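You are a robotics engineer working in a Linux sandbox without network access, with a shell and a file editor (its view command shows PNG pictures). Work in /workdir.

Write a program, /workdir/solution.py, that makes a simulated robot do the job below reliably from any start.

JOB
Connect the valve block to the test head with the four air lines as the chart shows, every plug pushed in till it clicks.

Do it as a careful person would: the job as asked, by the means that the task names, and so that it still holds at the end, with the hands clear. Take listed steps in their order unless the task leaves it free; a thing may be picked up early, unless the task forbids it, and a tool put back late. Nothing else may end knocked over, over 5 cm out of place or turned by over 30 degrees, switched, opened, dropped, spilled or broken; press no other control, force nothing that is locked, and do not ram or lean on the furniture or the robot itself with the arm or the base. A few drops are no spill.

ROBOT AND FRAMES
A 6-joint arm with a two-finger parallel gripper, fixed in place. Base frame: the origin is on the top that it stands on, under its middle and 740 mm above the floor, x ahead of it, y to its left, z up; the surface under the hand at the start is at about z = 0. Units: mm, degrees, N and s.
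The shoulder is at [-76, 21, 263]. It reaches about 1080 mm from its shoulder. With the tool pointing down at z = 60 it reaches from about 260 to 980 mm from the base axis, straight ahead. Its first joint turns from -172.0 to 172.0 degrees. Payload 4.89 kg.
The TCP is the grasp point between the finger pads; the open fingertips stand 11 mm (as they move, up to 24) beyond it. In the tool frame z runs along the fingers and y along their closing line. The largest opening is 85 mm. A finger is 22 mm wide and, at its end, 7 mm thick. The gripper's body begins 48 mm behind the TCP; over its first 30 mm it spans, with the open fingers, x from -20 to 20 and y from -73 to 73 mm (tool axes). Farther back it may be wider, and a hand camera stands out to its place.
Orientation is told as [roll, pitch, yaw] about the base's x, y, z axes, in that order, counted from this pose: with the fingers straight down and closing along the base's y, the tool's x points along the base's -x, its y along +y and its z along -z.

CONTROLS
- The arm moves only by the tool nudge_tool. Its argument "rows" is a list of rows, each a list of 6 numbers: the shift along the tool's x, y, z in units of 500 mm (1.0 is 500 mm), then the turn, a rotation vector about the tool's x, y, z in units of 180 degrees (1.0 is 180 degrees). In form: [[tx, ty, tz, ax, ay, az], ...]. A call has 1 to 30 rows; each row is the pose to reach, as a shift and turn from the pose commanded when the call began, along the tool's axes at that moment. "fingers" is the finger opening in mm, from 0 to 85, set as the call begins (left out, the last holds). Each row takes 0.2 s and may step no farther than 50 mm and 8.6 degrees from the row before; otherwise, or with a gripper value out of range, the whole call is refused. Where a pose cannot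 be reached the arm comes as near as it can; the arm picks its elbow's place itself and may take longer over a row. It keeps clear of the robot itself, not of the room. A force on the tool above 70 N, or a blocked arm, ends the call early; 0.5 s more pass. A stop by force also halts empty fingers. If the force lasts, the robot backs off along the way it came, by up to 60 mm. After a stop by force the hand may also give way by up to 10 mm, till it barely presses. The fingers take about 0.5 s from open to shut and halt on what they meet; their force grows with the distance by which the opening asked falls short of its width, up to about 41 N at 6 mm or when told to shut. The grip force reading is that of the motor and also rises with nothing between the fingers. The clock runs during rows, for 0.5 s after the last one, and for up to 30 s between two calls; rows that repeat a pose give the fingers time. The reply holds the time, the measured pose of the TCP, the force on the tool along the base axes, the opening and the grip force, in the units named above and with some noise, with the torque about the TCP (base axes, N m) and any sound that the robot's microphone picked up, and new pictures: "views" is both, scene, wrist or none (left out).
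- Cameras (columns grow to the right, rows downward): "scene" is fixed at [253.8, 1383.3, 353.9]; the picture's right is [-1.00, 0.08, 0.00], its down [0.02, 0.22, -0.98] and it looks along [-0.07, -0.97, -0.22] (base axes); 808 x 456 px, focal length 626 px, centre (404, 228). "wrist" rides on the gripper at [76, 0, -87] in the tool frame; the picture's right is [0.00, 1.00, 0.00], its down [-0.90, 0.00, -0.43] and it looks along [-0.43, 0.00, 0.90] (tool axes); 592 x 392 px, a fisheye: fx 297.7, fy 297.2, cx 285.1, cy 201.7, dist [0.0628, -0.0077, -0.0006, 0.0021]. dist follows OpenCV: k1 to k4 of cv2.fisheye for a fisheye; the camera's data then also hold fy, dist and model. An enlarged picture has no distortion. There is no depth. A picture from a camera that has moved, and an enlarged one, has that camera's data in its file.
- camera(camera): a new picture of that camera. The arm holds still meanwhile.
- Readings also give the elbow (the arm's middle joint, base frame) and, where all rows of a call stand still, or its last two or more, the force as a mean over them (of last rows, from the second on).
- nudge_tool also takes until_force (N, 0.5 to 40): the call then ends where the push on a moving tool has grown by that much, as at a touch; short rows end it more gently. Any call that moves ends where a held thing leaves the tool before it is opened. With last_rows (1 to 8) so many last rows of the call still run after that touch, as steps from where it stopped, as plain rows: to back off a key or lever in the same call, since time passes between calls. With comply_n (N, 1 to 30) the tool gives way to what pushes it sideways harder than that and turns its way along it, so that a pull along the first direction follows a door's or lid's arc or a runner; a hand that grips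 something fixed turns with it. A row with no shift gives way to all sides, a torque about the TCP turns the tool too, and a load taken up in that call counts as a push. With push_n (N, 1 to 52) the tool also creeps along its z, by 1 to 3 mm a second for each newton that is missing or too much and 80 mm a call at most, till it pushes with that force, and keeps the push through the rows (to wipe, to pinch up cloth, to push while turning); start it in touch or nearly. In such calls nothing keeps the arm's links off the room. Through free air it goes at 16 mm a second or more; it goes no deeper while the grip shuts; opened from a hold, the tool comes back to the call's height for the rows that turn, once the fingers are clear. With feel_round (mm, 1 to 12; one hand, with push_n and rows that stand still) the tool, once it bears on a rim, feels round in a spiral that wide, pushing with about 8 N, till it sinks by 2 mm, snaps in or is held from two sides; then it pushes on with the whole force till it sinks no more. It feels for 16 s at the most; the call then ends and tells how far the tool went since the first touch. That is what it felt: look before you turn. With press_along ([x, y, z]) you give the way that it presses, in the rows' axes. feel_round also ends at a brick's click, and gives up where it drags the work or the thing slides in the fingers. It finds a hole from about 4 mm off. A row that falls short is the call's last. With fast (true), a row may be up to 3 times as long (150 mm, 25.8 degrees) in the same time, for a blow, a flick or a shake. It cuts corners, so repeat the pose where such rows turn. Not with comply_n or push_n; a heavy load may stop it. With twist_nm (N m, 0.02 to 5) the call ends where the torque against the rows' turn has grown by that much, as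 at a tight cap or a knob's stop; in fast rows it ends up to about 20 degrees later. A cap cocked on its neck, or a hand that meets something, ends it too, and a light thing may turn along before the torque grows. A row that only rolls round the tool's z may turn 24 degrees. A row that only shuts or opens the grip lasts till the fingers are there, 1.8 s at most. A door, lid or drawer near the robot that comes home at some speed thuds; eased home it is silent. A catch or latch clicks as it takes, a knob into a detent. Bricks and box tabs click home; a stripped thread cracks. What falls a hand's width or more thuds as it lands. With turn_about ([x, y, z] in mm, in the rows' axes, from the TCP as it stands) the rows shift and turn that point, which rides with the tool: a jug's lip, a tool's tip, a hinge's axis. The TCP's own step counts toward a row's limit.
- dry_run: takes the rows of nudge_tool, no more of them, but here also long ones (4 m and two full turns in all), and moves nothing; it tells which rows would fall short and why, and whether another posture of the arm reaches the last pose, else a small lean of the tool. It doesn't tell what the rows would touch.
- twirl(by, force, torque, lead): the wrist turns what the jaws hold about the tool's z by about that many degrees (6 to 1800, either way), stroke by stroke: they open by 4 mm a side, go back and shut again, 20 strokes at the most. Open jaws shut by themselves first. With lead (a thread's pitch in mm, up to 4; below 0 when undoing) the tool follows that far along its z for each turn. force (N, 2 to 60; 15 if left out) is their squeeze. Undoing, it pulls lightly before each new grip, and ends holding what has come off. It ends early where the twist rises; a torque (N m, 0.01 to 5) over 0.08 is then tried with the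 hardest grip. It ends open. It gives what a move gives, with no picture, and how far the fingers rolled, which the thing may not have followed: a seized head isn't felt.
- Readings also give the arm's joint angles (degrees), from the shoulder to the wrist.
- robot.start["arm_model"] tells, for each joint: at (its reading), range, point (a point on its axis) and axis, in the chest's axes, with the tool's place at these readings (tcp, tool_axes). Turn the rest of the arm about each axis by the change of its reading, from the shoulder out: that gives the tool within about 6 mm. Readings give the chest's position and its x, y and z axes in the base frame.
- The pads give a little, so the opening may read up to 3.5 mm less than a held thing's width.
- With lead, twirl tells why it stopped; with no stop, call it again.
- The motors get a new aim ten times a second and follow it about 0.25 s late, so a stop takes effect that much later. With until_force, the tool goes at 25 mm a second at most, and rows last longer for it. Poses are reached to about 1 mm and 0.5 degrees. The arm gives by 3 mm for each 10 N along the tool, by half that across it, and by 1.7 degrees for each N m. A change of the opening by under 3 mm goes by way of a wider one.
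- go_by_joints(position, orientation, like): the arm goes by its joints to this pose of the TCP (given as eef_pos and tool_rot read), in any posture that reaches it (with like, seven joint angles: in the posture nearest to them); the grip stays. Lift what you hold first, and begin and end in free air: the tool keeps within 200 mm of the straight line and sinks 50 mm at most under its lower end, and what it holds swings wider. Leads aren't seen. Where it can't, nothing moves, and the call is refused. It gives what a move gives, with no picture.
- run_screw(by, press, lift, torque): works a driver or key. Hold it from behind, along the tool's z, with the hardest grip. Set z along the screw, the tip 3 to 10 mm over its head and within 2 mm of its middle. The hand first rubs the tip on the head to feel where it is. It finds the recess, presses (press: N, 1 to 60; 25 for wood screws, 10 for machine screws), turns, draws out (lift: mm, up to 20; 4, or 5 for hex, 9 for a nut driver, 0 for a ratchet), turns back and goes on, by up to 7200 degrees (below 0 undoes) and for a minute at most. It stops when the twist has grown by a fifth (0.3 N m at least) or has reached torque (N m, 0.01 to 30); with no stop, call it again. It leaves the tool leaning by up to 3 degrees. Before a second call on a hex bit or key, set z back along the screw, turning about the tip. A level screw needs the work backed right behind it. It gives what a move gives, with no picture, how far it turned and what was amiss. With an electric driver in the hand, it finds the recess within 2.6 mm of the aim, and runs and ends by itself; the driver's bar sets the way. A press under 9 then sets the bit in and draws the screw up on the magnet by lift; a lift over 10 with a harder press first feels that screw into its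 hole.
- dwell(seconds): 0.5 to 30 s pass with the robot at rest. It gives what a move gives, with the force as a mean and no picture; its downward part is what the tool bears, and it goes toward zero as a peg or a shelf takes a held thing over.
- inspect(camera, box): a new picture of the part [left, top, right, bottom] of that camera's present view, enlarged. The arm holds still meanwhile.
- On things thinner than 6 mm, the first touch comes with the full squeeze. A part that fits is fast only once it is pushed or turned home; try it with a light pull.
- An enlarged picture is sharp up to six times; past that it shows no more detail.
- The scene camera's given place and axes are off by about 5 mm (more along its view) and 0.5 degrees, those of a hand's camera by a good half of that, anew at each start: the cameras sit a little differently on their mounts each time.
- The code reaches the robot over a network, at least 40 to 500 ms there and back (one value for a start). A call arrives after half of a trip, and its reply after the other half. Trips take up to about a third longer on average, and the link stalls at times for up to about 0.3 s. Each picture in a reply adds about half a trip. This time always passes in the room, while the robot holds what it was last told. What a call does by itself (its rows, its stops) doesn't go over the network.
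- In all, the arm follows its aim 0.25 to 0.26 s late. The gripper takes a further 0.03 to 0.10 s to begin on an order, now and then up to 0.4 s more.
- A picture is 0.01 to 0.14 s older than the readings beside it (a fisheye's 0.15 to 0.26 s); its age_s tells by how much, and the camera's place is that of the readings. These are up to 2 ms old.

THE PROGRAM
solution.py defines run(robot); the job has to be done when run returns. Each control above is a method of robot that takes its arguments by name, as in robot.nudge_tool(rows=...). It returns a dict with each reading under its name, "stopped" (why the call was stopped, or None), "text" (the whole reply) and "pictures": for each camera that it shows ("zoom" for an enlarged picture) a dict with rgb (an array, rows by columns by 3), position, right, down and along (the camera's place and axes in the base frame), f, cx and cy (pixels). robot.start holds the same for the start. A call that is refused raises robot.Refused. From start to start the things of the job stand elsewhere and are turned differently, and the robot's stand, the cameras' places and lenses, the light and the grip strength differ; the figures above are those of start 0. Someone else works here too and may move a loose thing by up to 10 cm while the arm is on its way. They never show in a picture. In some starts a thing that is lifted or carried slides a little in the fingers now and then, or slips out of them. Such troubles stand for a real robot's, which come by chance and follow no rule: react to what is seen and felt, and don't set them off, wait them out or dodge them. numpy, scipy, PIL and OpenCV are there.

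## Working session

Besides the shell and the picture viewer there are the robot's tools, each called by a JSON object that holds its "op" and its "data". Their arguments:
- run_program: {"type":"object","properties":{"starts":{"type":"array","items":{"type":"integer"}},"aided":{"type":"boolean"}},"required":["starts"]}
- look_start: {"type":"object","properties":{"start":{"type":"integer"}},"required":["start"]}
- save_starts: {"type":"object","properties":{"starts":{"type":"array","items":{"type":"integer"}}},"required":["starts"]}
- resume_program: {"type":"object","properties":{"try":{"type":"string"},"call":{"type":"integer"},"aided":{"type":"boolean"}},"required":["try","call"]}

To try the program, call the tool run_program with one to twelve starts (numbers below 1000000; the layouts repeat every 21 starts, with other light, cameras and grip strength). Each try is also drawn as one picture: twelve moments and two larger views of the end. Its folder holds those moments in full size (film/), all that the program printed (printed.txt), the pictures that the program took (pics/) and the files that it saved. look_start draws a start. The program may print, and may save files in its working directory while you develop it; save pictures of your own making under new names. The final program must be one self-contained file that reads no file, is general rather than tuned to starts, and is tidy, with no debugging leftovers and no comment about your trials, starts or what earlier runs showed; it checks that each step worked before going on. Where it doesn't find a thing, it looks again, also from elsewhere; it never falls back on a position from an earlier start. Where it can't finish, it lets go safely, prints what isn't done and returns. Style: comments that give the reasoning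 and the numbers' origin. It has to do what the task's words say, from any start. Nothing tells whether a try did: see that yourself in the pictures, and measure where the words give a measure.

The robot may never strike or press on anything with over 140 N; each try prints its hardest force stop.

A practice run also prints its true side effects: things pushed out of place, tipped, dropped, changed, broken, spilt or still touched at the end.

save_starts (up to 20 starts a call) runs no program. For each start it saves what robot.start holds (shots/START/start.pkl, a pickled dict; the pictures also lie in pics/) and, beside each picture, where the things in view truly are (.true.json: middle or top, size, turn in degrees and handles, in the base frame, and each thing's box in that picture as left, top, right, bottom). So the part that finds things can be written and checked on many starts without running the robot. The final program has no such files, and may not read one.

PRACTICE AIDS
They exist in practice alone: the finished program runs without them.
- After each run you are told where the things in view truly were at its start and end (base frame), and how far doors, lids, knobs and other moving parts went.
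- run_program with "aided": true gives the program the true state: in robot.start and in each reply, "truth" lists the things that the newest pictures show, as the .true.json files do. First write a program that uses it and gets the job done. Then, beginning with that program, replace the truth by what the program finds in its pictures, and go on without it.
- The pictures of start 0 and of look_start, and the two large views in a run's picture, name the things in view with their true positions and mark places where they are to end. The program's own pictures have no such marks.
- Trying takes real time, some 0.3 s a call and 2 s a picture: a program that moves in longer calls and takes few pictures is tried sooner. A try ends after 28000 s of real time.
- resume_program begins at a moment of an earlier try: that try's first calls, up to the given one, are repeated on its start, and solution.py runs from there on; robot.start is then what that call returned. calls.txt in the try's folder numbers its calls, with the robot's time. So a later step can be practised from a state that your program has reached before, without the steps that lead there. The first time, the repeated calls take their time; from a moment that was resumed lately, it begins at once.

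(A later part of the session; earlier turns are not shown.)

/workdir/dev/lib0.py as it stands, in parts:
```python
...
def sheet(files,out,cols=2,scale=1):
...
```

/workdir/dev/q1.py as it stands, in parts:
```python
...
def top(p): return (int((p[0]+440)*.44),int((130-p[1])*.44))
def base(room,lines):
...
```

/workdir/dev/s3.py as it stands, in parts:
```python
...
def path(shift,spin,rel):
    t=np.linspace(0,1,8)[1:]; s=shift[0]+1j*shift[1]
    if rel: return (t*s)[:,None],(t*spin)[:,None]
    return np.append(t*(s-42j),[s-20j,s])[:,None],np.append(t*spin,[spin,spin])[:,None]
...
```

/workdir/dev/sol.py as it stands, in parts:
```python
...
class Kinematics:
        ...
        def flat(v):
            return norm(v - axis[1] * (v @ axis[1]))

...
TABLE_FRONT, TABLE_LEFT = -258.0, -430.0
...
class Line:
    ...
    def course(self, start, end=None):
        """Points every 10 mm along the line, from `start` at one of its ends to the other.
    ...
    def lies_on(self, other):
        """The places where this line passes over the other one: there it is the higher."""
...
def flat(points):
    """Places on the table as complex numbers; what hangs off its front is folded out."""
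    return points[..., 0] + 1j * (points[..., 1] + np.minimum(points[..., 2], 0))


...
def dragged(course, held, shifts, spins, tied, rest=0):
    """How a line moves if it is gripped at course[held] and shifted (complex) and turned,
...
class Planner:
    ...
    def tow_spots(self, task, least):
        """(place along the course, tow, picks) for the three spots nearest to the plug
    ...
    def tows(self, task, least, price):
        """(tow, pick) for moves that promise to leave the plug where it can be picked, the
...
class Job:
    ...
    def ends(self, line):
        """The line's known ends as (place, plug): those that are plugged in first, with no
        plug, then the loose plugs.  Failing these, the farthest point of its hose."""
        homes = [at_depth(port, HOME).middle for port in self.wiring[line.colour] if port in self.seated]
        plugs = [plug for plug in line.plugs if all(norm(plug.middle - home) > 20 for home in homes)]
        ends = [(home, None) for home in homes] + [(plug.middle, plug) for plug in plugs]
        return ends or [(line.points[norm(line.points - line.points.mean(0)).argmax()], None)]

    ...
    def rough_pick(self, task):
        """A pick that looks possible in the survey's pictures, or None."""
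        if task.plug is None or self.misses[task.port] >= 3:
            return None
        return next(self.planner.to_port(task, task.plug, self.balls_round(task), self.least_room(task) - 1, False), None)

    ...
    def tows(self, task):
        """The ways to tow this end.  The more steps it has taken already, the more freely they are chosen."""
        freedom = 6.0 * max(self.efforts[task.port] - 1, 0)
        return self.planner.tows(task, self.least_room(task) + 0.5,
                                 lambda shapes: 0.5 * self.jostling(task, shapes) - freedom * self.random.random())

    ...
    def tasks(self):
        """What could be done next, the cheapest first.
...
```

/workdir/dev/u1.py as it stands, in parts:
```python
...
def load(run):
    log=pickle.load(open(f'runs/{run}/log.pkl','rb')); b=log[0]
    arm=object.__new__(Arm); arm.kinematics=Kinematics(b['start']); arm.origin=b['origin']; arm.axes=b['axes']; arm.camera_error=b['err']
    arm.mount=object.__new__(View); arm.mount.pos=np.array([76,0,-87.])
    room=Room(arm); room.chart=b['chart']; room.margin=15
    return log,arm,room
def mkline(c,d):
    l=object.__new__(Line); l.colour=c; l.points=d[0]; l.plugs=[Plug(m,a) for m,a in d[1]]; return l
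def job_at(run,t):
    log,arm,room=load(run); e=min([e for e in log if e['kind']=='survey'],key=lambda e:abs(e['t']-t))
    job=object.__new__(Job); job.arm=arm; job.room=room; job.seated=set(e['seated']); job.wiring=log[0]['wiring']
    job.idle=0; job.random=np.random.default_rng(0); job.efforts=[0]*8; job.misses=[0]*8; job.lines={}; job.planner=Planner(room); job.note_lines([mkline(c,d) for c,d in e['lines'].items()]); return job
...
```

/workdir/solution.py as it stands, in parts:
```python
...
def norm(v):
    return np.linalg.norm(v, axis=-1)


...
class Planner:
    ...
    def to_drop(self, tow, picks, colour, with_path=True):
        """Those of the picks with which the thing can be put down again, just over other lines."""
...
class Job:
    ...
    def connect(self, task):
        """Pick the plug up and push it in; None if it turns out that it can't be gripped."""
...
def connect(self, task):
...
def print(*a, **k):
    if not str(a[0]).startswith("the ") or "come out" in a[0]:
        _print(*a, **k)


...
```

View /workdir/dev/a.png

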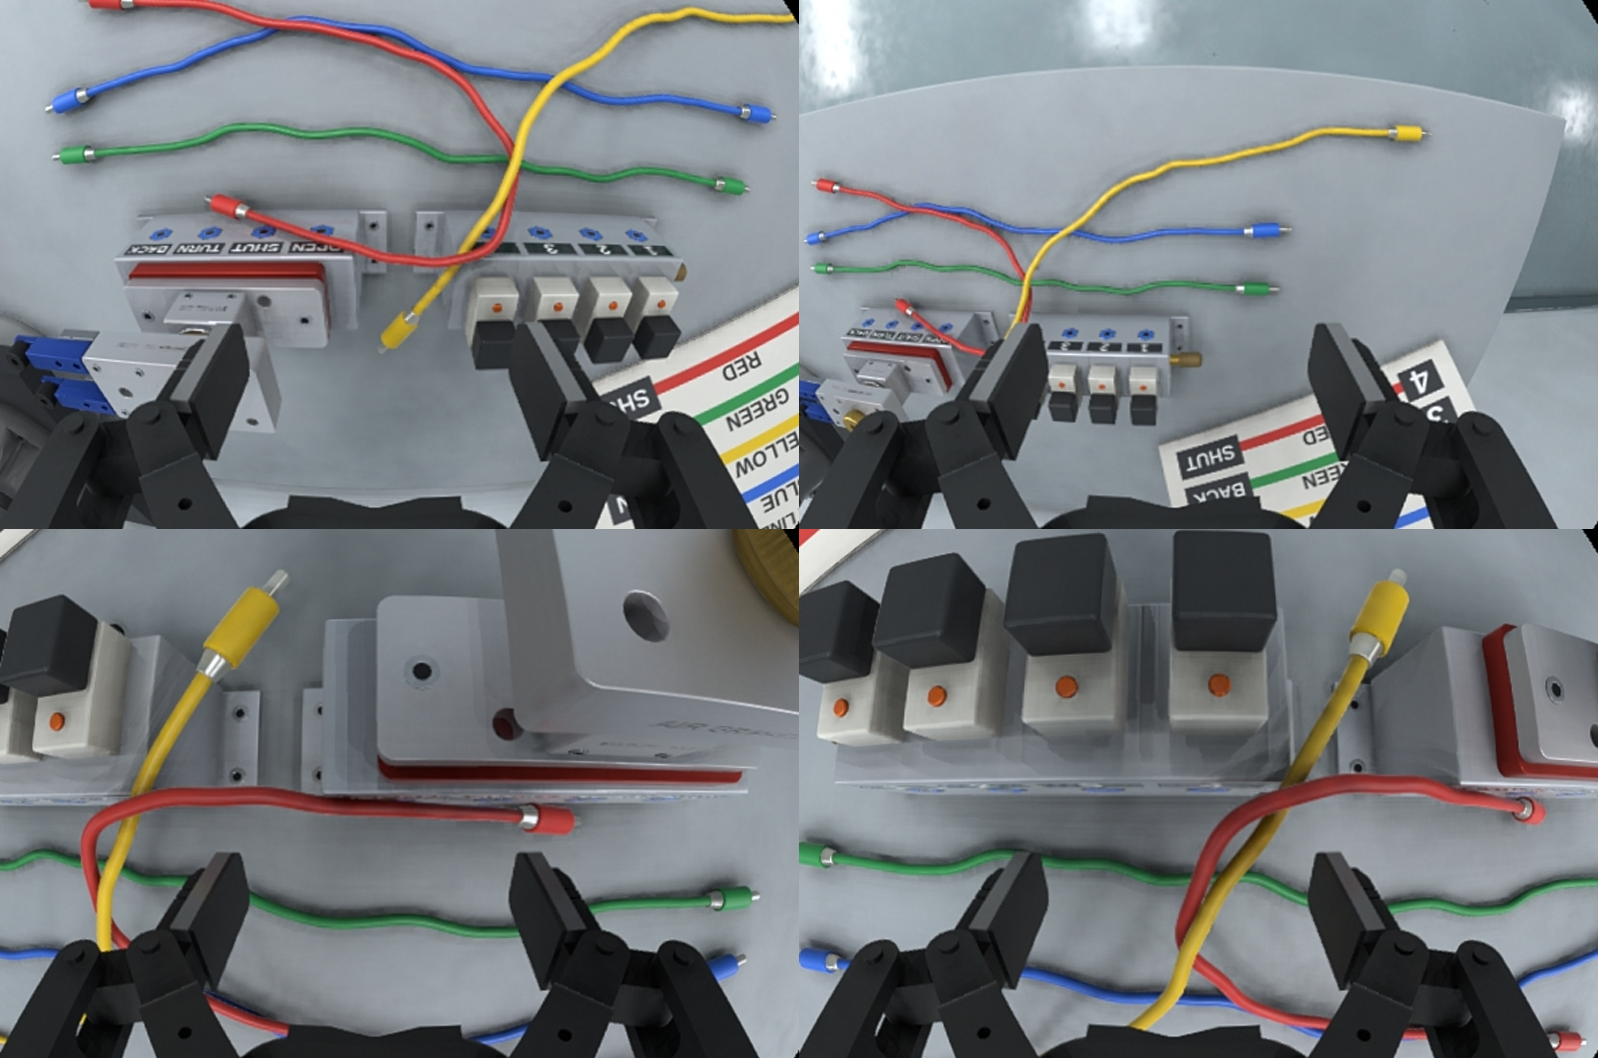

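```bash
cd /workdir && cat > dev/v1.py <<'E'
from u1 import *
np.set_printoptions(precision=0,suppress=True,linewidth=170)
log,_,_=load('033_start38')
for e in log[:14]:
    if e['kind']=='survey': print('t',round(e['t']))
    if e['kind']=='costs': print('  ',sorted(e['costs'],key=lambda c:c[2]))
for t in (58,130,233,285):
    job=job_at('033_start38',t); print('== t',t)
    for a in job.lines.values():
        for b in job.lines.values():
            if a is not b and a.lies_on(b): print('  ',a.colour,'on',b.colour,np.array(a.lies_on(b)).round().tolist())
    for task in job.tasks():
        if task.line.colour in('red','yellow'):
            pk=job.rough_pick(task); r=list(itertools.islice(job.tows(task),3))
            print('  ',task.line.colour,task.port,task.course[0],'pick' if pk else '-',[(tw.thing.middle.round().tolist(),tw.shift[:2].round().tolist(),int(tw.spin),round(tw.score)) for tw,_ in r])
E
python dev/v1.py; head -30 runs/011_start17/printed.txt | cut -c1-160; python dev/show.py 028_start38; cat dev/common.py | head -20; cat dev/build.sh
```

```text
t 58
   [('yellow', 4, -199), ('red', 3, -150), ('blue', 6, 139), ('red', 5, 147), ('blue', 0, 160), ('yellow', 1, 205), ('green', 2, 428), ('green', 7, 475)]
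t 130
   [('red', 5, -280), ('yellow', 4, 9), ('yellow', 1, 102), ('blue', 6, 177), ('blue', 0, 283), ('green', 7, 521), ('green', 2, 547), ('red', 3, 723)]
t 233
   [('red', 5, -87), ('blue', 0, 160), ('blue', 6, 278), ('red', 3, 436), ('yellow', 1, 455), ('green', 2, 572), ('green', 7, 651), ('yellow', 4, 883)]
== t 58
   red on green [[113.0, -41.0, 57.0]]
   red on blue [[157.0, -104.0, 15.0], [202.0, -120.0, 8.0], [249.0, -130.0, 8.0]]
   yellow on red [[116.0, -46.0, 62.0]]
   yellow on green [[120.0, -40.0, 64.0]]
   yellow on blue [[88.0, -99.0, 38.0]]
   yellow 4 [178.  58.  75.] - [([178.0, 58.0, 75.0], [90.0, -156.0], -60, 5), ([178.0, 58.0, 75.0], [245.0, -206.0], -60, 2), ([100.0, -86.0, 45.0], [96.0, -80.0], -60, -2)]
   red 3 [303.  -8.  15.] - [([131.0, -84.0, 29.0], [-23.0, -39.0], 0, -66), ([131.0, -84.0, 29.0], [-8.0, -44.0], 0, -67), ([131.0, -84.0, 29.0], [-14.0, -79.0], 0, -72)]
   red 5 [ 373. -167.    7.] pick [([373.0, -167.0, 7.0], [-42.0, -15.0], 0, 35), ([373.0, -167.0, 7.0], [-45.0, 0.0], 0, 35), ([373.0, -167.0, 7.0], [0.0, 0.0], -30, 34)]
   yellow 1 [-249. -207.    7.] pick [([-198.0, -203.0, 4.0], [61.0, 51.0], -60, 16), ([-249.0, -207.0, 7.0], [63.0, 108.0], -30, 14), ([-249.0, -207.0, 7.0], [63.0, 108.0], -60, 12)]
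== t 130
   red on yellow [[170.0, -213.0, 18.0], [223.0, -169.0, 16.0], [304.0, -62.0, 8.0]]
   red on green [[306.0, -60.0, 8.0]]
   red on blue [[250.0, -131.0, 4.0]]
   yellow on red [[244.0, -133.0, 16.0]]
   yellow on blue [[247.0, -130.0, 16.0]]
   red 5 [329. -34.   7.] pick [([93.0, -295.0, -62.0], [-125.0, 217.0], -60, -126), ([101.0, -284.0, -37.0], [-245.0, 206.0], -60, -135), ([101.0, -284.0, -37.0], [-90.0, 156.0], -60, -164)]
   yellow 4 [ 272. -105.   16.] pick [([272.0, -105.0, 16.0], [61.0, -51.0], -60, 6), ([119.0, -242.0, 14.0], [22.0, 123.0], -60, 0), ([272.0, -105.0, 16.0], [117.0, -43.0], -60, -1)]
   yellow 1 [-220. -228.    7.] pick [([-170.0, -235.0, 4.0], [31.0, 177.0], 0, 25), ([-220.0, -228.0, 7.0], [31.0, 177.0], -60, 19), ([-220.0, -228.0, 7.0], [31.0, 177.0], 0, 17)]
   red 3 [  50. -359. -191.] - [([103.0, -281.0, -30.0], [-90.0, 156.0], -60, -149), ([103.0, -281.0, -30.0], [-192.0, 161.0], 60, -153), ([103.0, -281.0, -30.0], [-245.0, 206.0], 60, -154)]
== t 233
   red on yellow [[161.0, -52.0, 8.0]]
   red on green [[163.0, -50.0, 8.0]]
   red on blue [[-71.0, -100.0, 11.0], [81.0, -102.0, 7.0]]
   yellow on red [[69.0, -104.0, 12.0]]
   yellow on green [[164.0, -50.0, 6.0]]
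   yellow on blue [[71.0, -102.0, 14.0]]
   red 5 [188. -37.   7.] - [([188.0, -37.0, 7.0], [8.0, -44.0], 30, 3), ([188.0, -37.0, 7.0], [23.0, -39.0], 30, 1), ([188.0, -37.0, 7.0], [8.0, -44.0], 60, 1)]
   red 3 [-334.  -81.    7.] pick [([-279.0, -82.0, 4.0], [117.0, 43.0], -30, 8), ([-279.0, -82.0, 4.0], [138.0, 116.0], 0, 5), ([-240.0, -81.0, 4.0], [117.0, 43.0], -30, 0)]
   yellow 1 [-166. -314. -165.] - [([-104.0, -256.0, 2.0], [-56.0, 315.0], 0, -34), ([-82.0, -228.0, 11.0], [-43.0, 246.0], -30, -36), ([-104.0, -256.0, 2.0], [-43.0, 246.0], -30, -48)]
   yellow 4 [181. -69.   7.] - [([-36.0, -178.0, 16.0], [301.0, 109.0], -60, -75), ([-7.0, -151.0, 12.0], [96.0, 80.0], -60, -86), ([96.0, -92.0, 12.0], [320.0, 0.0], -60, -89)]
== t 285
   red on blue [[-86.0, -128.0, 12.0]]
   yellow on red [[105.0, -162.0, 15.0]]
   red 5 [223. -90.   7.] - [([223.0, -90.0, 7.0], [96.0, -80.0], -60, 3), ([39.0, -180.0, 16.0], [61.0, 51.0], -30, 0), ([223.0, -90.0, 7.0], [96.0, -80.0], -30, 0)]
   red 3 [-284.  -78.    7.] pick [([-284.0, -78.0, 7.0], [63.0, 108.0], -30, 4), ([-195.0, -100.0, 4.0], [63.0, 108.0], 0, 2), ([-195.0, -100.0, 4.0], [61.0, 51.0], -30, 0)]
   yellow 1 [-146. -367. -189.] - [([-7.0, -233.0, 15.0], [192.0, 161.0], -60, -98), ([-7.0, -233.0, 15.0], [301.0, 109.0], -60, -103), ([-7.0, -233.0, 15.0], [-160.0, 277.0], -60, -115)]
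   yellow 4 [ 216. -123.   12.] pick [([-65.0, -282.0, -33.0], [-56.0, 315.0], 30, -84), ([32.0, -202.0, 14.0], [301.0, 109.0], -60, -85), ([32.0, -202.0, 14.0], [138.0, 116.0], -60, -90)]
bench [674.7 235.7   0. ] -179.8 40.88 [ 0.7  -1.42  3.02  0.33  0.1  -0.31] 18.1
(-40, -250, 380) (array([ -40., -249.,  378.]), array([90.,  1.,  0.])) None 33.8 0.08
(150, -20, 400) (array([149., -20., 398.]), array([ 90., -26.,   0.])) None 37.2 0.09
(340, -250, 380) (array([ 341., -249.,  377.]), array([90.,  2., -0.])) None 40.6 0.11
import sys, pickle, glob, json, importlib.util
import numpy as np, cv2
from PIL import Image
from lib0 import sheet
src=''.join(open(f).read() for f in sorted(glob.glob('/workdir/src/p[0-9]*.py')))
open('/workdir/dev/sol.py','w').write(src)
from sol import *
def mk(d):
    v=object.__new__(View); v.__dict__.update(d); return v
def pic(png):
    c=json.load(open(png[:-4]+'.json')); c['rgb']=np.array(Image.open(png).convert('RGB')); return c
def survey(s):
    d=pickle.load(open(sorted(glob.glob(f'/workdir/runs/01[123]_start{s}/survey.pkl'))[-1],'rb'))
    d['views']=[mk(v) for v in d['views']]; d['labels']=[(mk(a),mk(b)) for a,b in d['labels']]
    d['chart']=mk(d['chart']); d['chartzoom']=mk(d['chartzoom'])
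    class R: start=dict(d['start'],pictures={'wrist':{'position':None}})
    arm=object.__new__(Arm); arm.kinematics=Kinematics(d['start']); arm.origin=d['origin']; arm.axes=d['axes']; arm.camera_place=np.array([76,0,-87.]); d['arm']=arm
    T={}
    for t in d['truth']:
        if 'plug' in t['name']: T[(t['name'].split()[0],tuple(t['centre']))]=arm.from_base(t['centre'])
cd /workdir; cat src/p*.py dev/x_v2.py > solution.py; python -c "import ast;ast.parse(open('solution.py').read())"; date
```

View /workdir/dev/a.png

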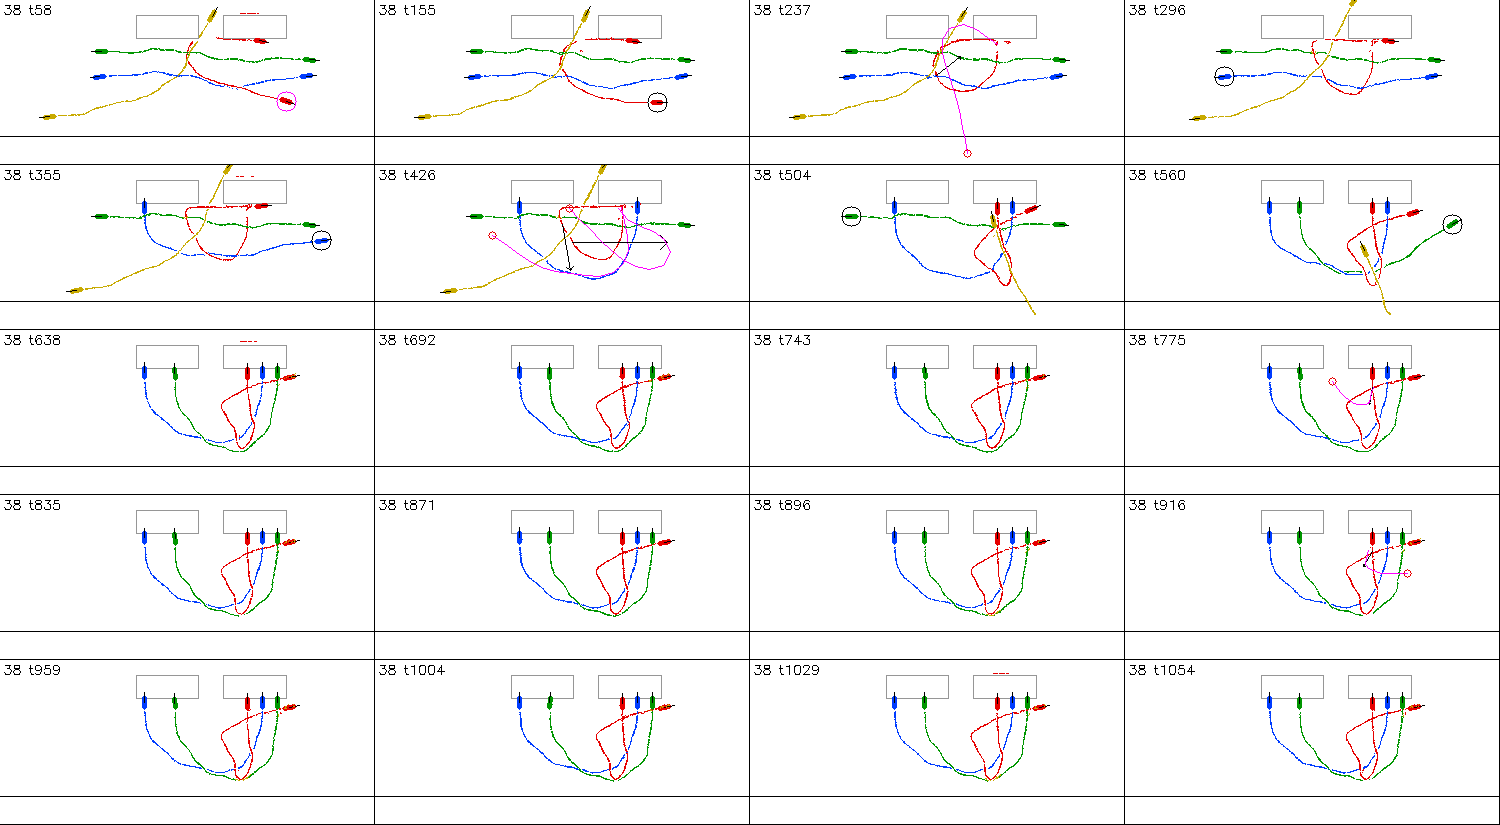

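```bash
cd /workdir && cat > dev/v2.py <<'E'
from u1 import *
from q1 import base,draw_tow,top
np.set_printoptions(precision=0,suppress=True,linewidth=170)
job=job_at('033_start38',58)
task=[t for t in job.tasks() if t.line.colour=='red' and t.port==3][0]
print(task.course[::3])
print([(k,tw.thing.middle) for k,tw,_ in job.planner.tow_spots(task,0)])
ims=[]
for sh,spin in ((0,0),(125,0),(250,0),(320,0),(250+50j,30),(250-30j,0),(-250-20j,-60),(-320+0j,-60),(180+100j,60)):
    t=np.linspace(0,1,8)[1:,None]
    S=dragged(task.course,55,t*np.array([sh+0j]),t*np.array([spin]),False,2)[:,0]
    im=base(job.room,job.lines)
    for s in S[::2]: cv2.polylines(im,[np.array([top(a) for a in s])],False,(255,0,255),1); cv2.circle(im,top(s[0]),3,(0,0,0),1)
    cv2.putText(im,f'{sh} {spin}',(5,20),0,.5,(0,0,0)); ims.append(im)
sheet(ims,'dev/a.png',3)
seen=set()
for tw,_ in job.tows(task):
    key=tuple(tw.thing.middle.round())
    if key not in seen: seen.add(key); print(tw.thing.middle,tw.shift,tw.spin,round(tw.score),tw.partial)
E
python dev/v2.py
```

```text
[[ 303.   -8.   15.]
 [ 278.   -5.   26.]
 [ 252.   -5.   42.]
 [ 226.   -4.   57.]
 [ 199.   -1.   71.]
 [ 170.   -4.   75.]
 [ 140.  -11.   75.]
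 [ 117.  -26.   71.]
 [ 112.  -46.   50.]
 [ 120.  -71.   39.]
 [ 138.  -91.   24.]
 [ 162. -106.   14.]
 [ 190. -116.    9.]
 [ 220. -124.    8.]
 [ 249. -132.    8.]
 [ 278. -140.    8.]
 [ 307. -150.    5.]
 [ 337. -157.    5.]
 [ 365. -166.   12.]]
[(29, array([131., -84.,  29.])), (47, array([ 296., -147.,    6.])), (51, array([ 330., -156.,    4.])), (55, array([ 373., -167.,    7.]))]
[131. -84.  29.] [-23. -39.   0.] 0 -66 True
[ 296. -147.    6.] [-34. -29.   0.] 30 -77 True
[ 330. -156.    4.] [ 75. -27.   0.] 0 -78 True
[ 373. -167.    7.] [80.  0.  0.] 0 -80 True
```

View /workdir/dev/a.png

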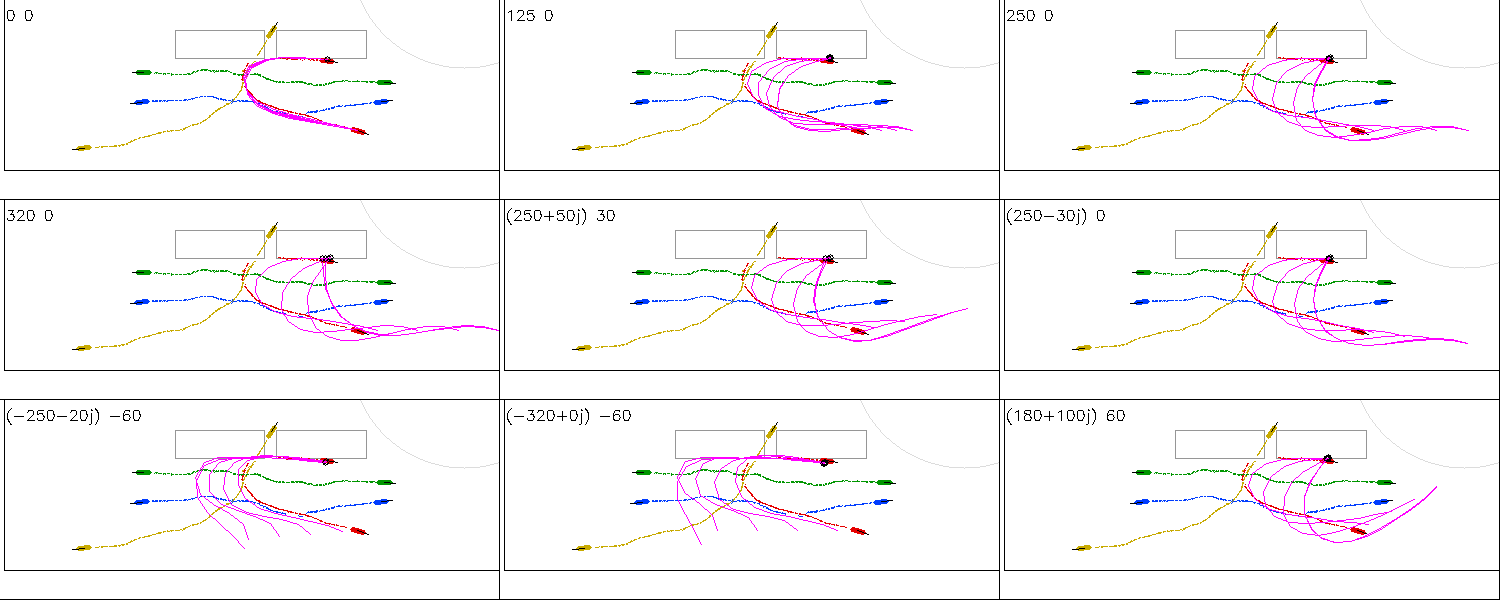

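```bash
cd /workdir && cp -r src bak/src_v5 && cat > dev/x_force.py <<'E'


_step = Job.step


def forced_step(self):
    if not FORCE:
        return _step(self)
    kind, colour, place, shift, spin = FORCE.pop(0)
    line = self.lines[colour]
    task = min([t for t in self.tasks() if t.line is line], key=lambda t: norm(t.course[0, :2] - place))
    if kind == "connect":
        return self.connect(task) is not None
    k, tow, picks = min(self.planner.tow_spots(task, 0), key=lambda s: norm(s[1].thing.middle[:2] - place))
    tow = dataclasses.replace(tow, shift=np.array([*shift, 0.0]), spin=spin)
    tow.after, tow.sure = task.course, True
    self.tows = lambda task: ((tow, pick) for pick in self.planner.to_drop(tow, picks, colour, False))
    self.tow(task)
    del self.tows
    return True


Job.step = forced_step
E
cat src/p*.py dev/x_v2.py dev/x_force.py > solution.py; cat >> solution.py <<'E'
FORCE = [("tow", "red", (373, -167), (260, 20), 20)]
MOST_STEPS = 4
E
```

```text
(no output)
```

{"op": "run_program", "data": {"starts": [17,38]}}

```text
start 17: the program ran to its end; ended at 268 s after 121 calls; force stops 0; side effects: none; picture: runs/034_start17/film.png
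truly, at the start (base frame, mm): blue air line middle [520.0, 344.0, 4.0]; blue air plug middle [795.0, 338.0, 7.0], turned 93.0 degrees; blue air plug middle [246.0, 337.0, 7.0], turned 96.0 degrees; yellow air line middle [676.0, 357.0, 27.0]; yellow air plug middle [925.0, 444.0, 7.0], turned -86.0 degrees; yellow air plug middle [496.0, 176.0, 74.0], turned -162.0 degrees; green air line middle [515.0, 282.0, 4.0]; green air plug middle [791.0, 271.0, 7.0], turned 80.0 degrees; green air plug middle [239.0, 293.0, 7.0], turned 84.0 degrees; red air line middle [468.0, 307.0, 35.0]; red air plug middle [370.0, 243.0, 13.0], turned 130.0 degrees; red air plug middle [300.0, 403.0, 8.0], turned -110.0 degrees
truly, at the end (base frame, mm): blue air line middle [520.0, 354.0, 4.0]; blue air plug middle [796.0, 336.0, 7.0], turned 78.0 degrees; blue air plug middle [246.0, 337.0, 7.0], turned 96.0 degrees; yellow air line middle [530.0, 384.0, 20.0]; yellow air plug middle [635.0, 246.0, 40.0], turned 179.0 degrees; yellow air plug middle [445.0, 246.0, 40.0], turned -1.0 degrees; green air line middle [515.0, 284.0, 4.0]; green air plug middle [791.0, 271.0, 7.0], turned 84.0 degrees; green air plug middle [239.0, 293.0, 7.0], turned 70.0 degrees; red air line middle [272.0, 398.0, 5.0]; red air plug middle [536.0, 345.0, 7.0], turned 66.0 degrees; red air plug middle [-2.0, 397.0, 8.0], turned -119.0 degrees; air line chart middle [909.0, 9.0, 133.0], turned -153.0 degrees
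bench [675.3 235.8   0. ] -179.82 [ 0.88 -0.8   4.1   0.28  0.14 -0.3 ] {'r': (3, 5), 'g': (2, 7), 'y': (1, 4), 'b': (0, 6)}
     by (373 -167 7) w 14.0 shift (260 20) 20 lift 101 score 0 True
  t53 tow red 5 (373 -167 7) seen -> True
     by (273 -143 7) w 7.0 shift (23 -39) 60 lift 35 score -3 True
  t112 tow red 3 (346 -12 7) seen -> True
     lean -18 room 3.2 slip [0.0, 0.0] [0.5 12.4 -0.8 F0 snap]
  t177 connect yellow 4 (301 -153 7) 20 -> True
     lean 18 room 12.0 slip [-0.0, 0.0] [0.3 13.9 -0.0 F10 snap]
  t227 connect yellow 1 (-206 -220 7) 177 -> True
stopped: too many steps have failed
not done: the red line isn't in valve port 4
not done: the red line isn't in the head's second port
not done: the green line isn't in valve port 3
not done: the green line isn't in the head's fourth port
not done: the blue line isn't in valve port 1
not done: the blue line isn't in the head's third port

start 38: the program ran to its end; ended at 255 s after 106 calls; force stops 0; side effects: none; picture: runs/034_start38/film.png
truly, at the start (base frame, mm): blue air line middle [520.0, 343.0, 4.0]; blue air plug middle [795.0, 338.0, 7.0], turned 93.0 degrees; blue air plug middle [246.0, 337.0, 7.0], turned 96.0 degrees; yellow air line middle [676.0, 357.0, 27.0]; yellow air plug middle [926.0, 443.0, 7.0], turned -86.0 degrees; yellow air plug middle [496.0, 176.0, 74.0], turned -162.0 degrees; green air line middle [515.0, 282.0, 4.0]; green air plug middle [791.0, 271.0, 7.0], turned 80.0 degrees; green air plug middle [239.0, 293.0, 7.0], turned 84.0 degrees; red air line middle [468.0, 306.0, 35.0]; red air plug middle [370.0, 243.0, 13.0], turned 130.0 degrees; red air plug middle [300.0, 403.0, 8.0], turned -110.0 degrees
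truly, at the end (base frame, mm): blue air line middle [519.0, 352.0, 4.0]; blue air plug middle [795.0, 336.0, 7.0], turned 84.0 degrees; blue air plug middle [243.0, 348.0, 7.0], turned 93.0 degrees; yellow air line middle [684.0, 437.0, 5.0]; yellow air plug middle [957.0, 465.0, 7.0], turned -88.0 degrees; yellow air plug middle [424.0, 358.0, 11.0], turned -173.0 degrees; green air line middle [516.0, 285.0, 4.0]; green air plug middle [792.0, 271.0, 7.0], turned 83.0 degrees; green air plug middle [240.0, 293.0, 7.0], turned 87.0 degrees; red air line middle [298.0, 383.0, 5.0]; red air plug middle [557.0, 334.0, 7.0], turned -113.0 degrees; red air plug middle [27.0, 365.0, 8.0], turned -153.0 degrees
bench [675. 236.   0.] -179.93 [ 2.04  2.13 -1.66 -0.26  0.13  0.11] {'r': (3, 5), 'g': (2, 7), 'y': (1, 4), 'b': (0, 6)}
     by (373 -167 7) w 14.0 shift (260 20) 20 lift 98 score 0 True
  t58 tow red 5 (373 -167 7) seen -> True
     by (317 -177 4) w 7.0 shift (-34 29) 60 lift 35 score -14 True
  t118 tow red 3 (348 -11 7) seen -> True
     by (284 -181 4) w 7.0 shift (75 27) 60 lift 39 score -5 True
  t162 tow red 3 (340 -15 8) seen -> True
     by (286 -136 8) w 7.0 shift (-42 -15) 60 lift 35 score 8 True
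  t209 tow red 3 (334 -20 7) seen -> True
stopped: too many steps have failed
not done: the red line isn't in valve port 4
not done: the red line isn't in the head's second port
not done: the green line isn't in valve port 3
not done: the green line isn't in the head's fourth port
not done: the yellow line isn't in valve port 2
not done: the yellow line isn't in the head's first port
not done: the blue line isn't in valve port 1
not done: the blue line isn't in the head's third port
```

```bash
cd /workdir && python dev/show.py 034_start17 034_start38
```

```text
(no output)
```

View /workdir/dev/a.png

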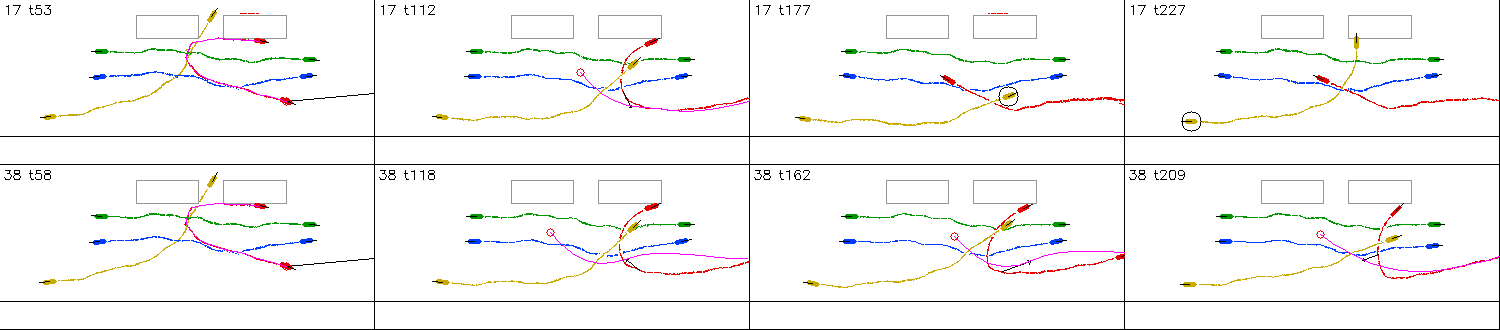

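```bash
cd /workdir && cat > dev/v3.py <<'E'
from u1 import *
import os
for run in sorted(glob.glob('runs/0[23]*_start*')):
    if not os.path.exists(run+'/log.pkl') or int(run[5:8])<25: continue
    run=run[5:]
    log=pickle.load(open(f'runs/{run}/log.pkl','rb'))
    if not log or 'wiring' not in log[0]: continue
    for e in log:
        if e['kind']!='survey': continue
        job=object.__new__(Job); job.seated=set(e['seated']); job.wiring=log[0]['wiring']
        for c,d in e['lines'].items():
            if job.seated & set(job.wiring[c]) or len(d[0])<40: continue
            line=mkline(c,d); ends=job.ends(line)[:2]; course=line.course(*(p for p,_ in ends))
            a=np.diff(np.unwrap(np.angle(np.diff(flat(course[::4])))))
            bend=np.degrees(np.diff(np.unwrap(np.angle(np.diff(flat(course[::5]))))).sum())
            if abs(bend)>100 or course[:,1].min()<TABLE_FRONT or (a**2).sum()>1.0: print(run,round(e['t']),c,len(ends),'bend',round(bend),'E',(a**2).sum().round(2),'ymin',course[:,1].min().round(),'zmin',course[:,2].min().round())
E
python dev/v3.py; grep -n -B3 -A4 "t 23[0-9]" runs/033_start36/printed.txt | cut -c1-220; awk '$2>215 && $2<250' runs/033_start36/calls.txt
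```

```text
028_start23 416 green 2 bend -71 E 1.99 ymin -144.0 zmin 3.0
028_start27 362 red 2 bend -80 E 1.14 ymin -159.0 zmin 4.0
028_start27 574 green 2 bend -52 E 2.11 ymin -276.0 zmin -0.0
028_start27 624 green 2 bend 31 E 1.74 ymin -186.0 zmin 3.0
028_start27 662 green 2 bend 22 E 1.73 ymin -181.0 zmin 3.0
028_start27 722 green 2 bend 34 E 1.81 ymin -172.0 zmin 3.0
028_start29 244 yellow 2 bend 80 E 0.46 ymin -304.0 zmin -26.0
028_start38 58 red 2 bend -170 E 1.86 ymin -167.0 zmin 4.0
028_start38 155 red 2 bend -187 E 1.47 ymin -170.0 zmin 4.0
028_start38 504 yellow 1 bend -5 E 0.13 ymin -385.0 zmin -264.0
028_start38 560 yellow 1 bend -11 E 0.05 ymin -381.0 zmin -364.0
028_start38 896 yellow 1 bend -25 E 0.78 ymin -292.0 zmin 4.0
028_start38 959 yellow 1 bend -12 E 1.04 ymin -287.0 zmin 4.0
028_start38 1029 yellow 1 bend -11 E 0.98 ymin -281.0 zmin 4.0
033_start29 364 green 2 bend -46 E 0.39 ymin -274.0 zmin -3.0
033_start31 56 red 2 bend -41 E 0.22 ymin -279.0 zmin -8.0
033_start31 202 yellow 2 bend -55 E 0.28 ymin -268.0 zmin 3.0
033_start38 58 red 2 bend -169 E 1.76 ymin -167.0 zmin 5.0
033_start38 130 red 1 bend 29 E 0.32 ymin -359.0 zmin -191.0
033_start38 233 yellow 1 bend 61 E 0.19 ymin -314.0 zmin -165.0
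033_start38 285 yellow 1 bend 52 E 0.23 ymin -367.0 zmin -189.0
033_start38 362 red 2 bend 74 E 0.59 ymin -271.0 zmin 4.0
033_start38 951 yellow 1 bend 89 E 1.04 ymin -222.0 zmin 4.0
033_start38 974 yellow 1 bend 11 E 0.96 ymin -506.0 zmin 4.0
033_start38 1063 yellow 1 bend 27 E 1.14 ymin -562.0 zmin 4.0
033_start38 1154 yellow 1 bend 26 E 1.23 ymin -563.0 zmin 4.0
033_start38 1451 yellow 1 bend -102 E 0.87 ymin -219.0 zmin 4.0
033_start38 1471 yellow 1 bend 21 E 0.89 ymin -533.0 zmin 4.0
033_start38 1574 yellow 1 bend -107 E 0.94 ymin -222.0 zmin 5.0
034_start17 53 red 2 bend -168 E 1.83 ymin -167.0 zmin 5.0
034_start17 112 red 2 bend 167 E 1.21 ymin -190.0 zmin 3.0
034_start38 58 red 2 bend -170 E 1.98 ymin -167.0 zmin 5.0
034_start38 118 red 2 bend 168 E 1.28 ymin -187.0 zmin 3.0
034_start38 162 red 2 bend -164 E 1.62 ymin -185.0 zmin 3.0
034_start38 209 red 2 bend -147 E 1.46 ymin -197.0 zmin 3.0
8-     lean 18 room 12.0 slip [-0.0, 0.0] [-0.1 11.8 -0.1 F-0 snap]
9-  t165 connect red 3 (-171 -155 7) 170 -> True
10-     by (218 -76 4) w 7.0 shift (-14 -79) 0 lift 35 score 30 True
11:     t 236 heard None stop stopped in row 1: the force on the tool passed its limit at  F (-2 1 1) at (214 -73 27) gap 5.3
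12-  t208 tow green 7 (369 -70 7) seen -> True
13-     lean -30 room 12.0 slip [0.0, 0.0] [0.7 -1.8 -0.3 F-1] [0.4 0.7 0.5 F2] [0.1 9.1 -2.1 F-0] [-0.2 12.8 -1.7 F13 snap]
14-  t262 connect green 7 (355 -129 7) 6 -> True
15-     lean 18 room 12.0 slip [0.0, 0.0] [0.2 13.0 -0.2 F1 snap]
142 217.4 s dry_run
143 222.4 s nudge_tool
144 226.2 s nudge_tool
145 226.9 s dry_run
146 229.1 s nudge_tool
147 231.1 s dry_run
148 231.2 s dry_run
149 233.3 s nudge_tool
150 234.1 s nudge_tool
151 235.4 s nudge_tool
152 236.4 s nudge_tool
153 242.5 s nudge_tool
154 243.8 s nudge_tool
155 244.6 s nudge_tool
156 244.9 s dry_run
157 249.9 s nudge_tool
```

```bash
cd /workdir && cat > solution.py <<'E'
def run(robot):
    def show(r):
        print({k: r.get(k) for k in ("t", "eef_pos", "tool_rot", "ft_force", "mean force", "torque", "finger_gap", "grasp_force", "stopped", "heard")})
    show(robot.start)
    robot.camera(camera="wrist")
    robot.inspect(camera="wrist", box=[200, 200, 380, 330])
    r = robot.nudge_tool(rows=[[0] * 6] * 3, fingers=0, views="both")
    show(r); print(r["text"])
    robot.inspect(camera="wrist", box=[200, 200, 380, 330])
    show(robot.dwell(seconds=1))
E
```

```text
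(no output)
```

{"op": "resume_program", "data": {"try": "033_start36", "call": 151}}

```text
start 36: the program ran to its end; ended at 239 s after 5 calls; force stops 0; side effects: al green line is still touched; picture: runs/035_start36/film.png
truly, at the start (base frame, mm): blue air line middle [145.0, 357.0, 4.0]; blue air plug middle [338.0, 556.0, 7.0], turned 133.0 degrees; blue air plug middle [-47.0, 159.0, 7.0], turned 134.0 degrees; yellow air line middle [56.0, 520.0, 4.0]; yellow air plug middle [245.0, 722.0, 7.0], turned -36.0 degrees; yellow air plug middle [-134.0, 319.0, 7.0], turned 135.0 degrees; green air line middle [167.0, 442.0, 4.0]; green air plug middle [370.0, 630.0, 7.0], turned 125.0 degrees; green air plug middle [-36.0, 254.0, 7.0], turned 130.0 degrees; red air line middle [87.0, 494.0, 4.0]; red air plug middle [277.0, 695.0, 7.0], turned 134.0 degrees; red air plug middle [-104.0, 294.0, 7.0], turned -43.0 degrees
truly, at the end (base frame, mm): blue air line middle [145.0, 357.0, 4.0]; blue air plug middle [338.0, 556.0, 7.0], turned 133.0 degrees; blue air plug middle [-47.0, 159.0, 7.0], turned 134.0 degrees; yellow air line middle [68.0, 470.0, 20.0]; yellow air plug middle [240.0, 446.0, 40.0], turned 44.0 degrees; yellow air plug middle [105.0, 312.0, 40.0], turned 46.0 degrees; green air line middle [167.0, 442.0, 4.0]; green air plug middle [370.0, 630.0, 7.0], turned 125.0 degrees; green air plug middle [-36.0, 254.0, 7.0], turned -46.0 degrees; red air line middle [24.0, 429.0, 22.0]; red air plug middle [184.0, 389.0, 40.0], turned 47.0 degrees
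{'t': 235.8, 'eef_pos': [70.2, 368.8, 27.9], 'tool_rot': [-0.6, -21.7, -135.3], 'ft_force': [0.4, 0.5, 0.9], 'mean force': None, 'torque': [-0.01, 0.03, 0.03], 'finger_gap': 19.2, 'grasp_force': 0.1, 'stopped': None, 'heard': None}
{'t': 237.4, 'eef_pos': [70.5, 368.7, 28.6], 'tool_rot': [-0.7, -21.7, -135.3], 'ft_force': [0.9, 0.7, 2.8], 'mean force': [0.1, -0.11, 1.33], 'torque': [-0.03, -0.02, 0.01], 'finger_gap': 5.0, 'grasp_force': 40.7, 'stopped': None, 'heard': None}
t: 237.4
eef_pos: [70.5, 368.7, 28.6]
tool_rot: [-0.7, -21.7, -135.3]
ft_force: [0.9, 0.7, 2.8]
mean force: [0.1, -0.11, 1.33]
torque: [-0.03, -0.02, 0.01]
finger_gap: 5.0
grasp_force: 40.7
joint angles: [62.1, 24.0, 0.0, 133.7, 137.0, 83.0, -163.8]
elbow: [133.7, 158.0, 651.5]
joints allow a turn about the tool's z of: [330.0, -10.0]
chest position: [-0.1, -0.0, 262.9]
chest axes: [[1.0, 0.0, 0.0], [0.0, 1.0, 0.0], [0.0, 0.0, 1.0]]
{'t': 239.2, 'eef_pos': [70.5, 368.7, 28.6], 'tool_rot': [-0.7, -21.7, -135.3], 'ft_force': [-0.6, 0.2, 2.3], 'mean force': [-0.19, 0.1, 2.24], 'torque': [0.02, 0.0, 0.02], 'finger_gap': 5.0, 'grasp_force': 41.2, 'stopped': None, 'heard': None}
```

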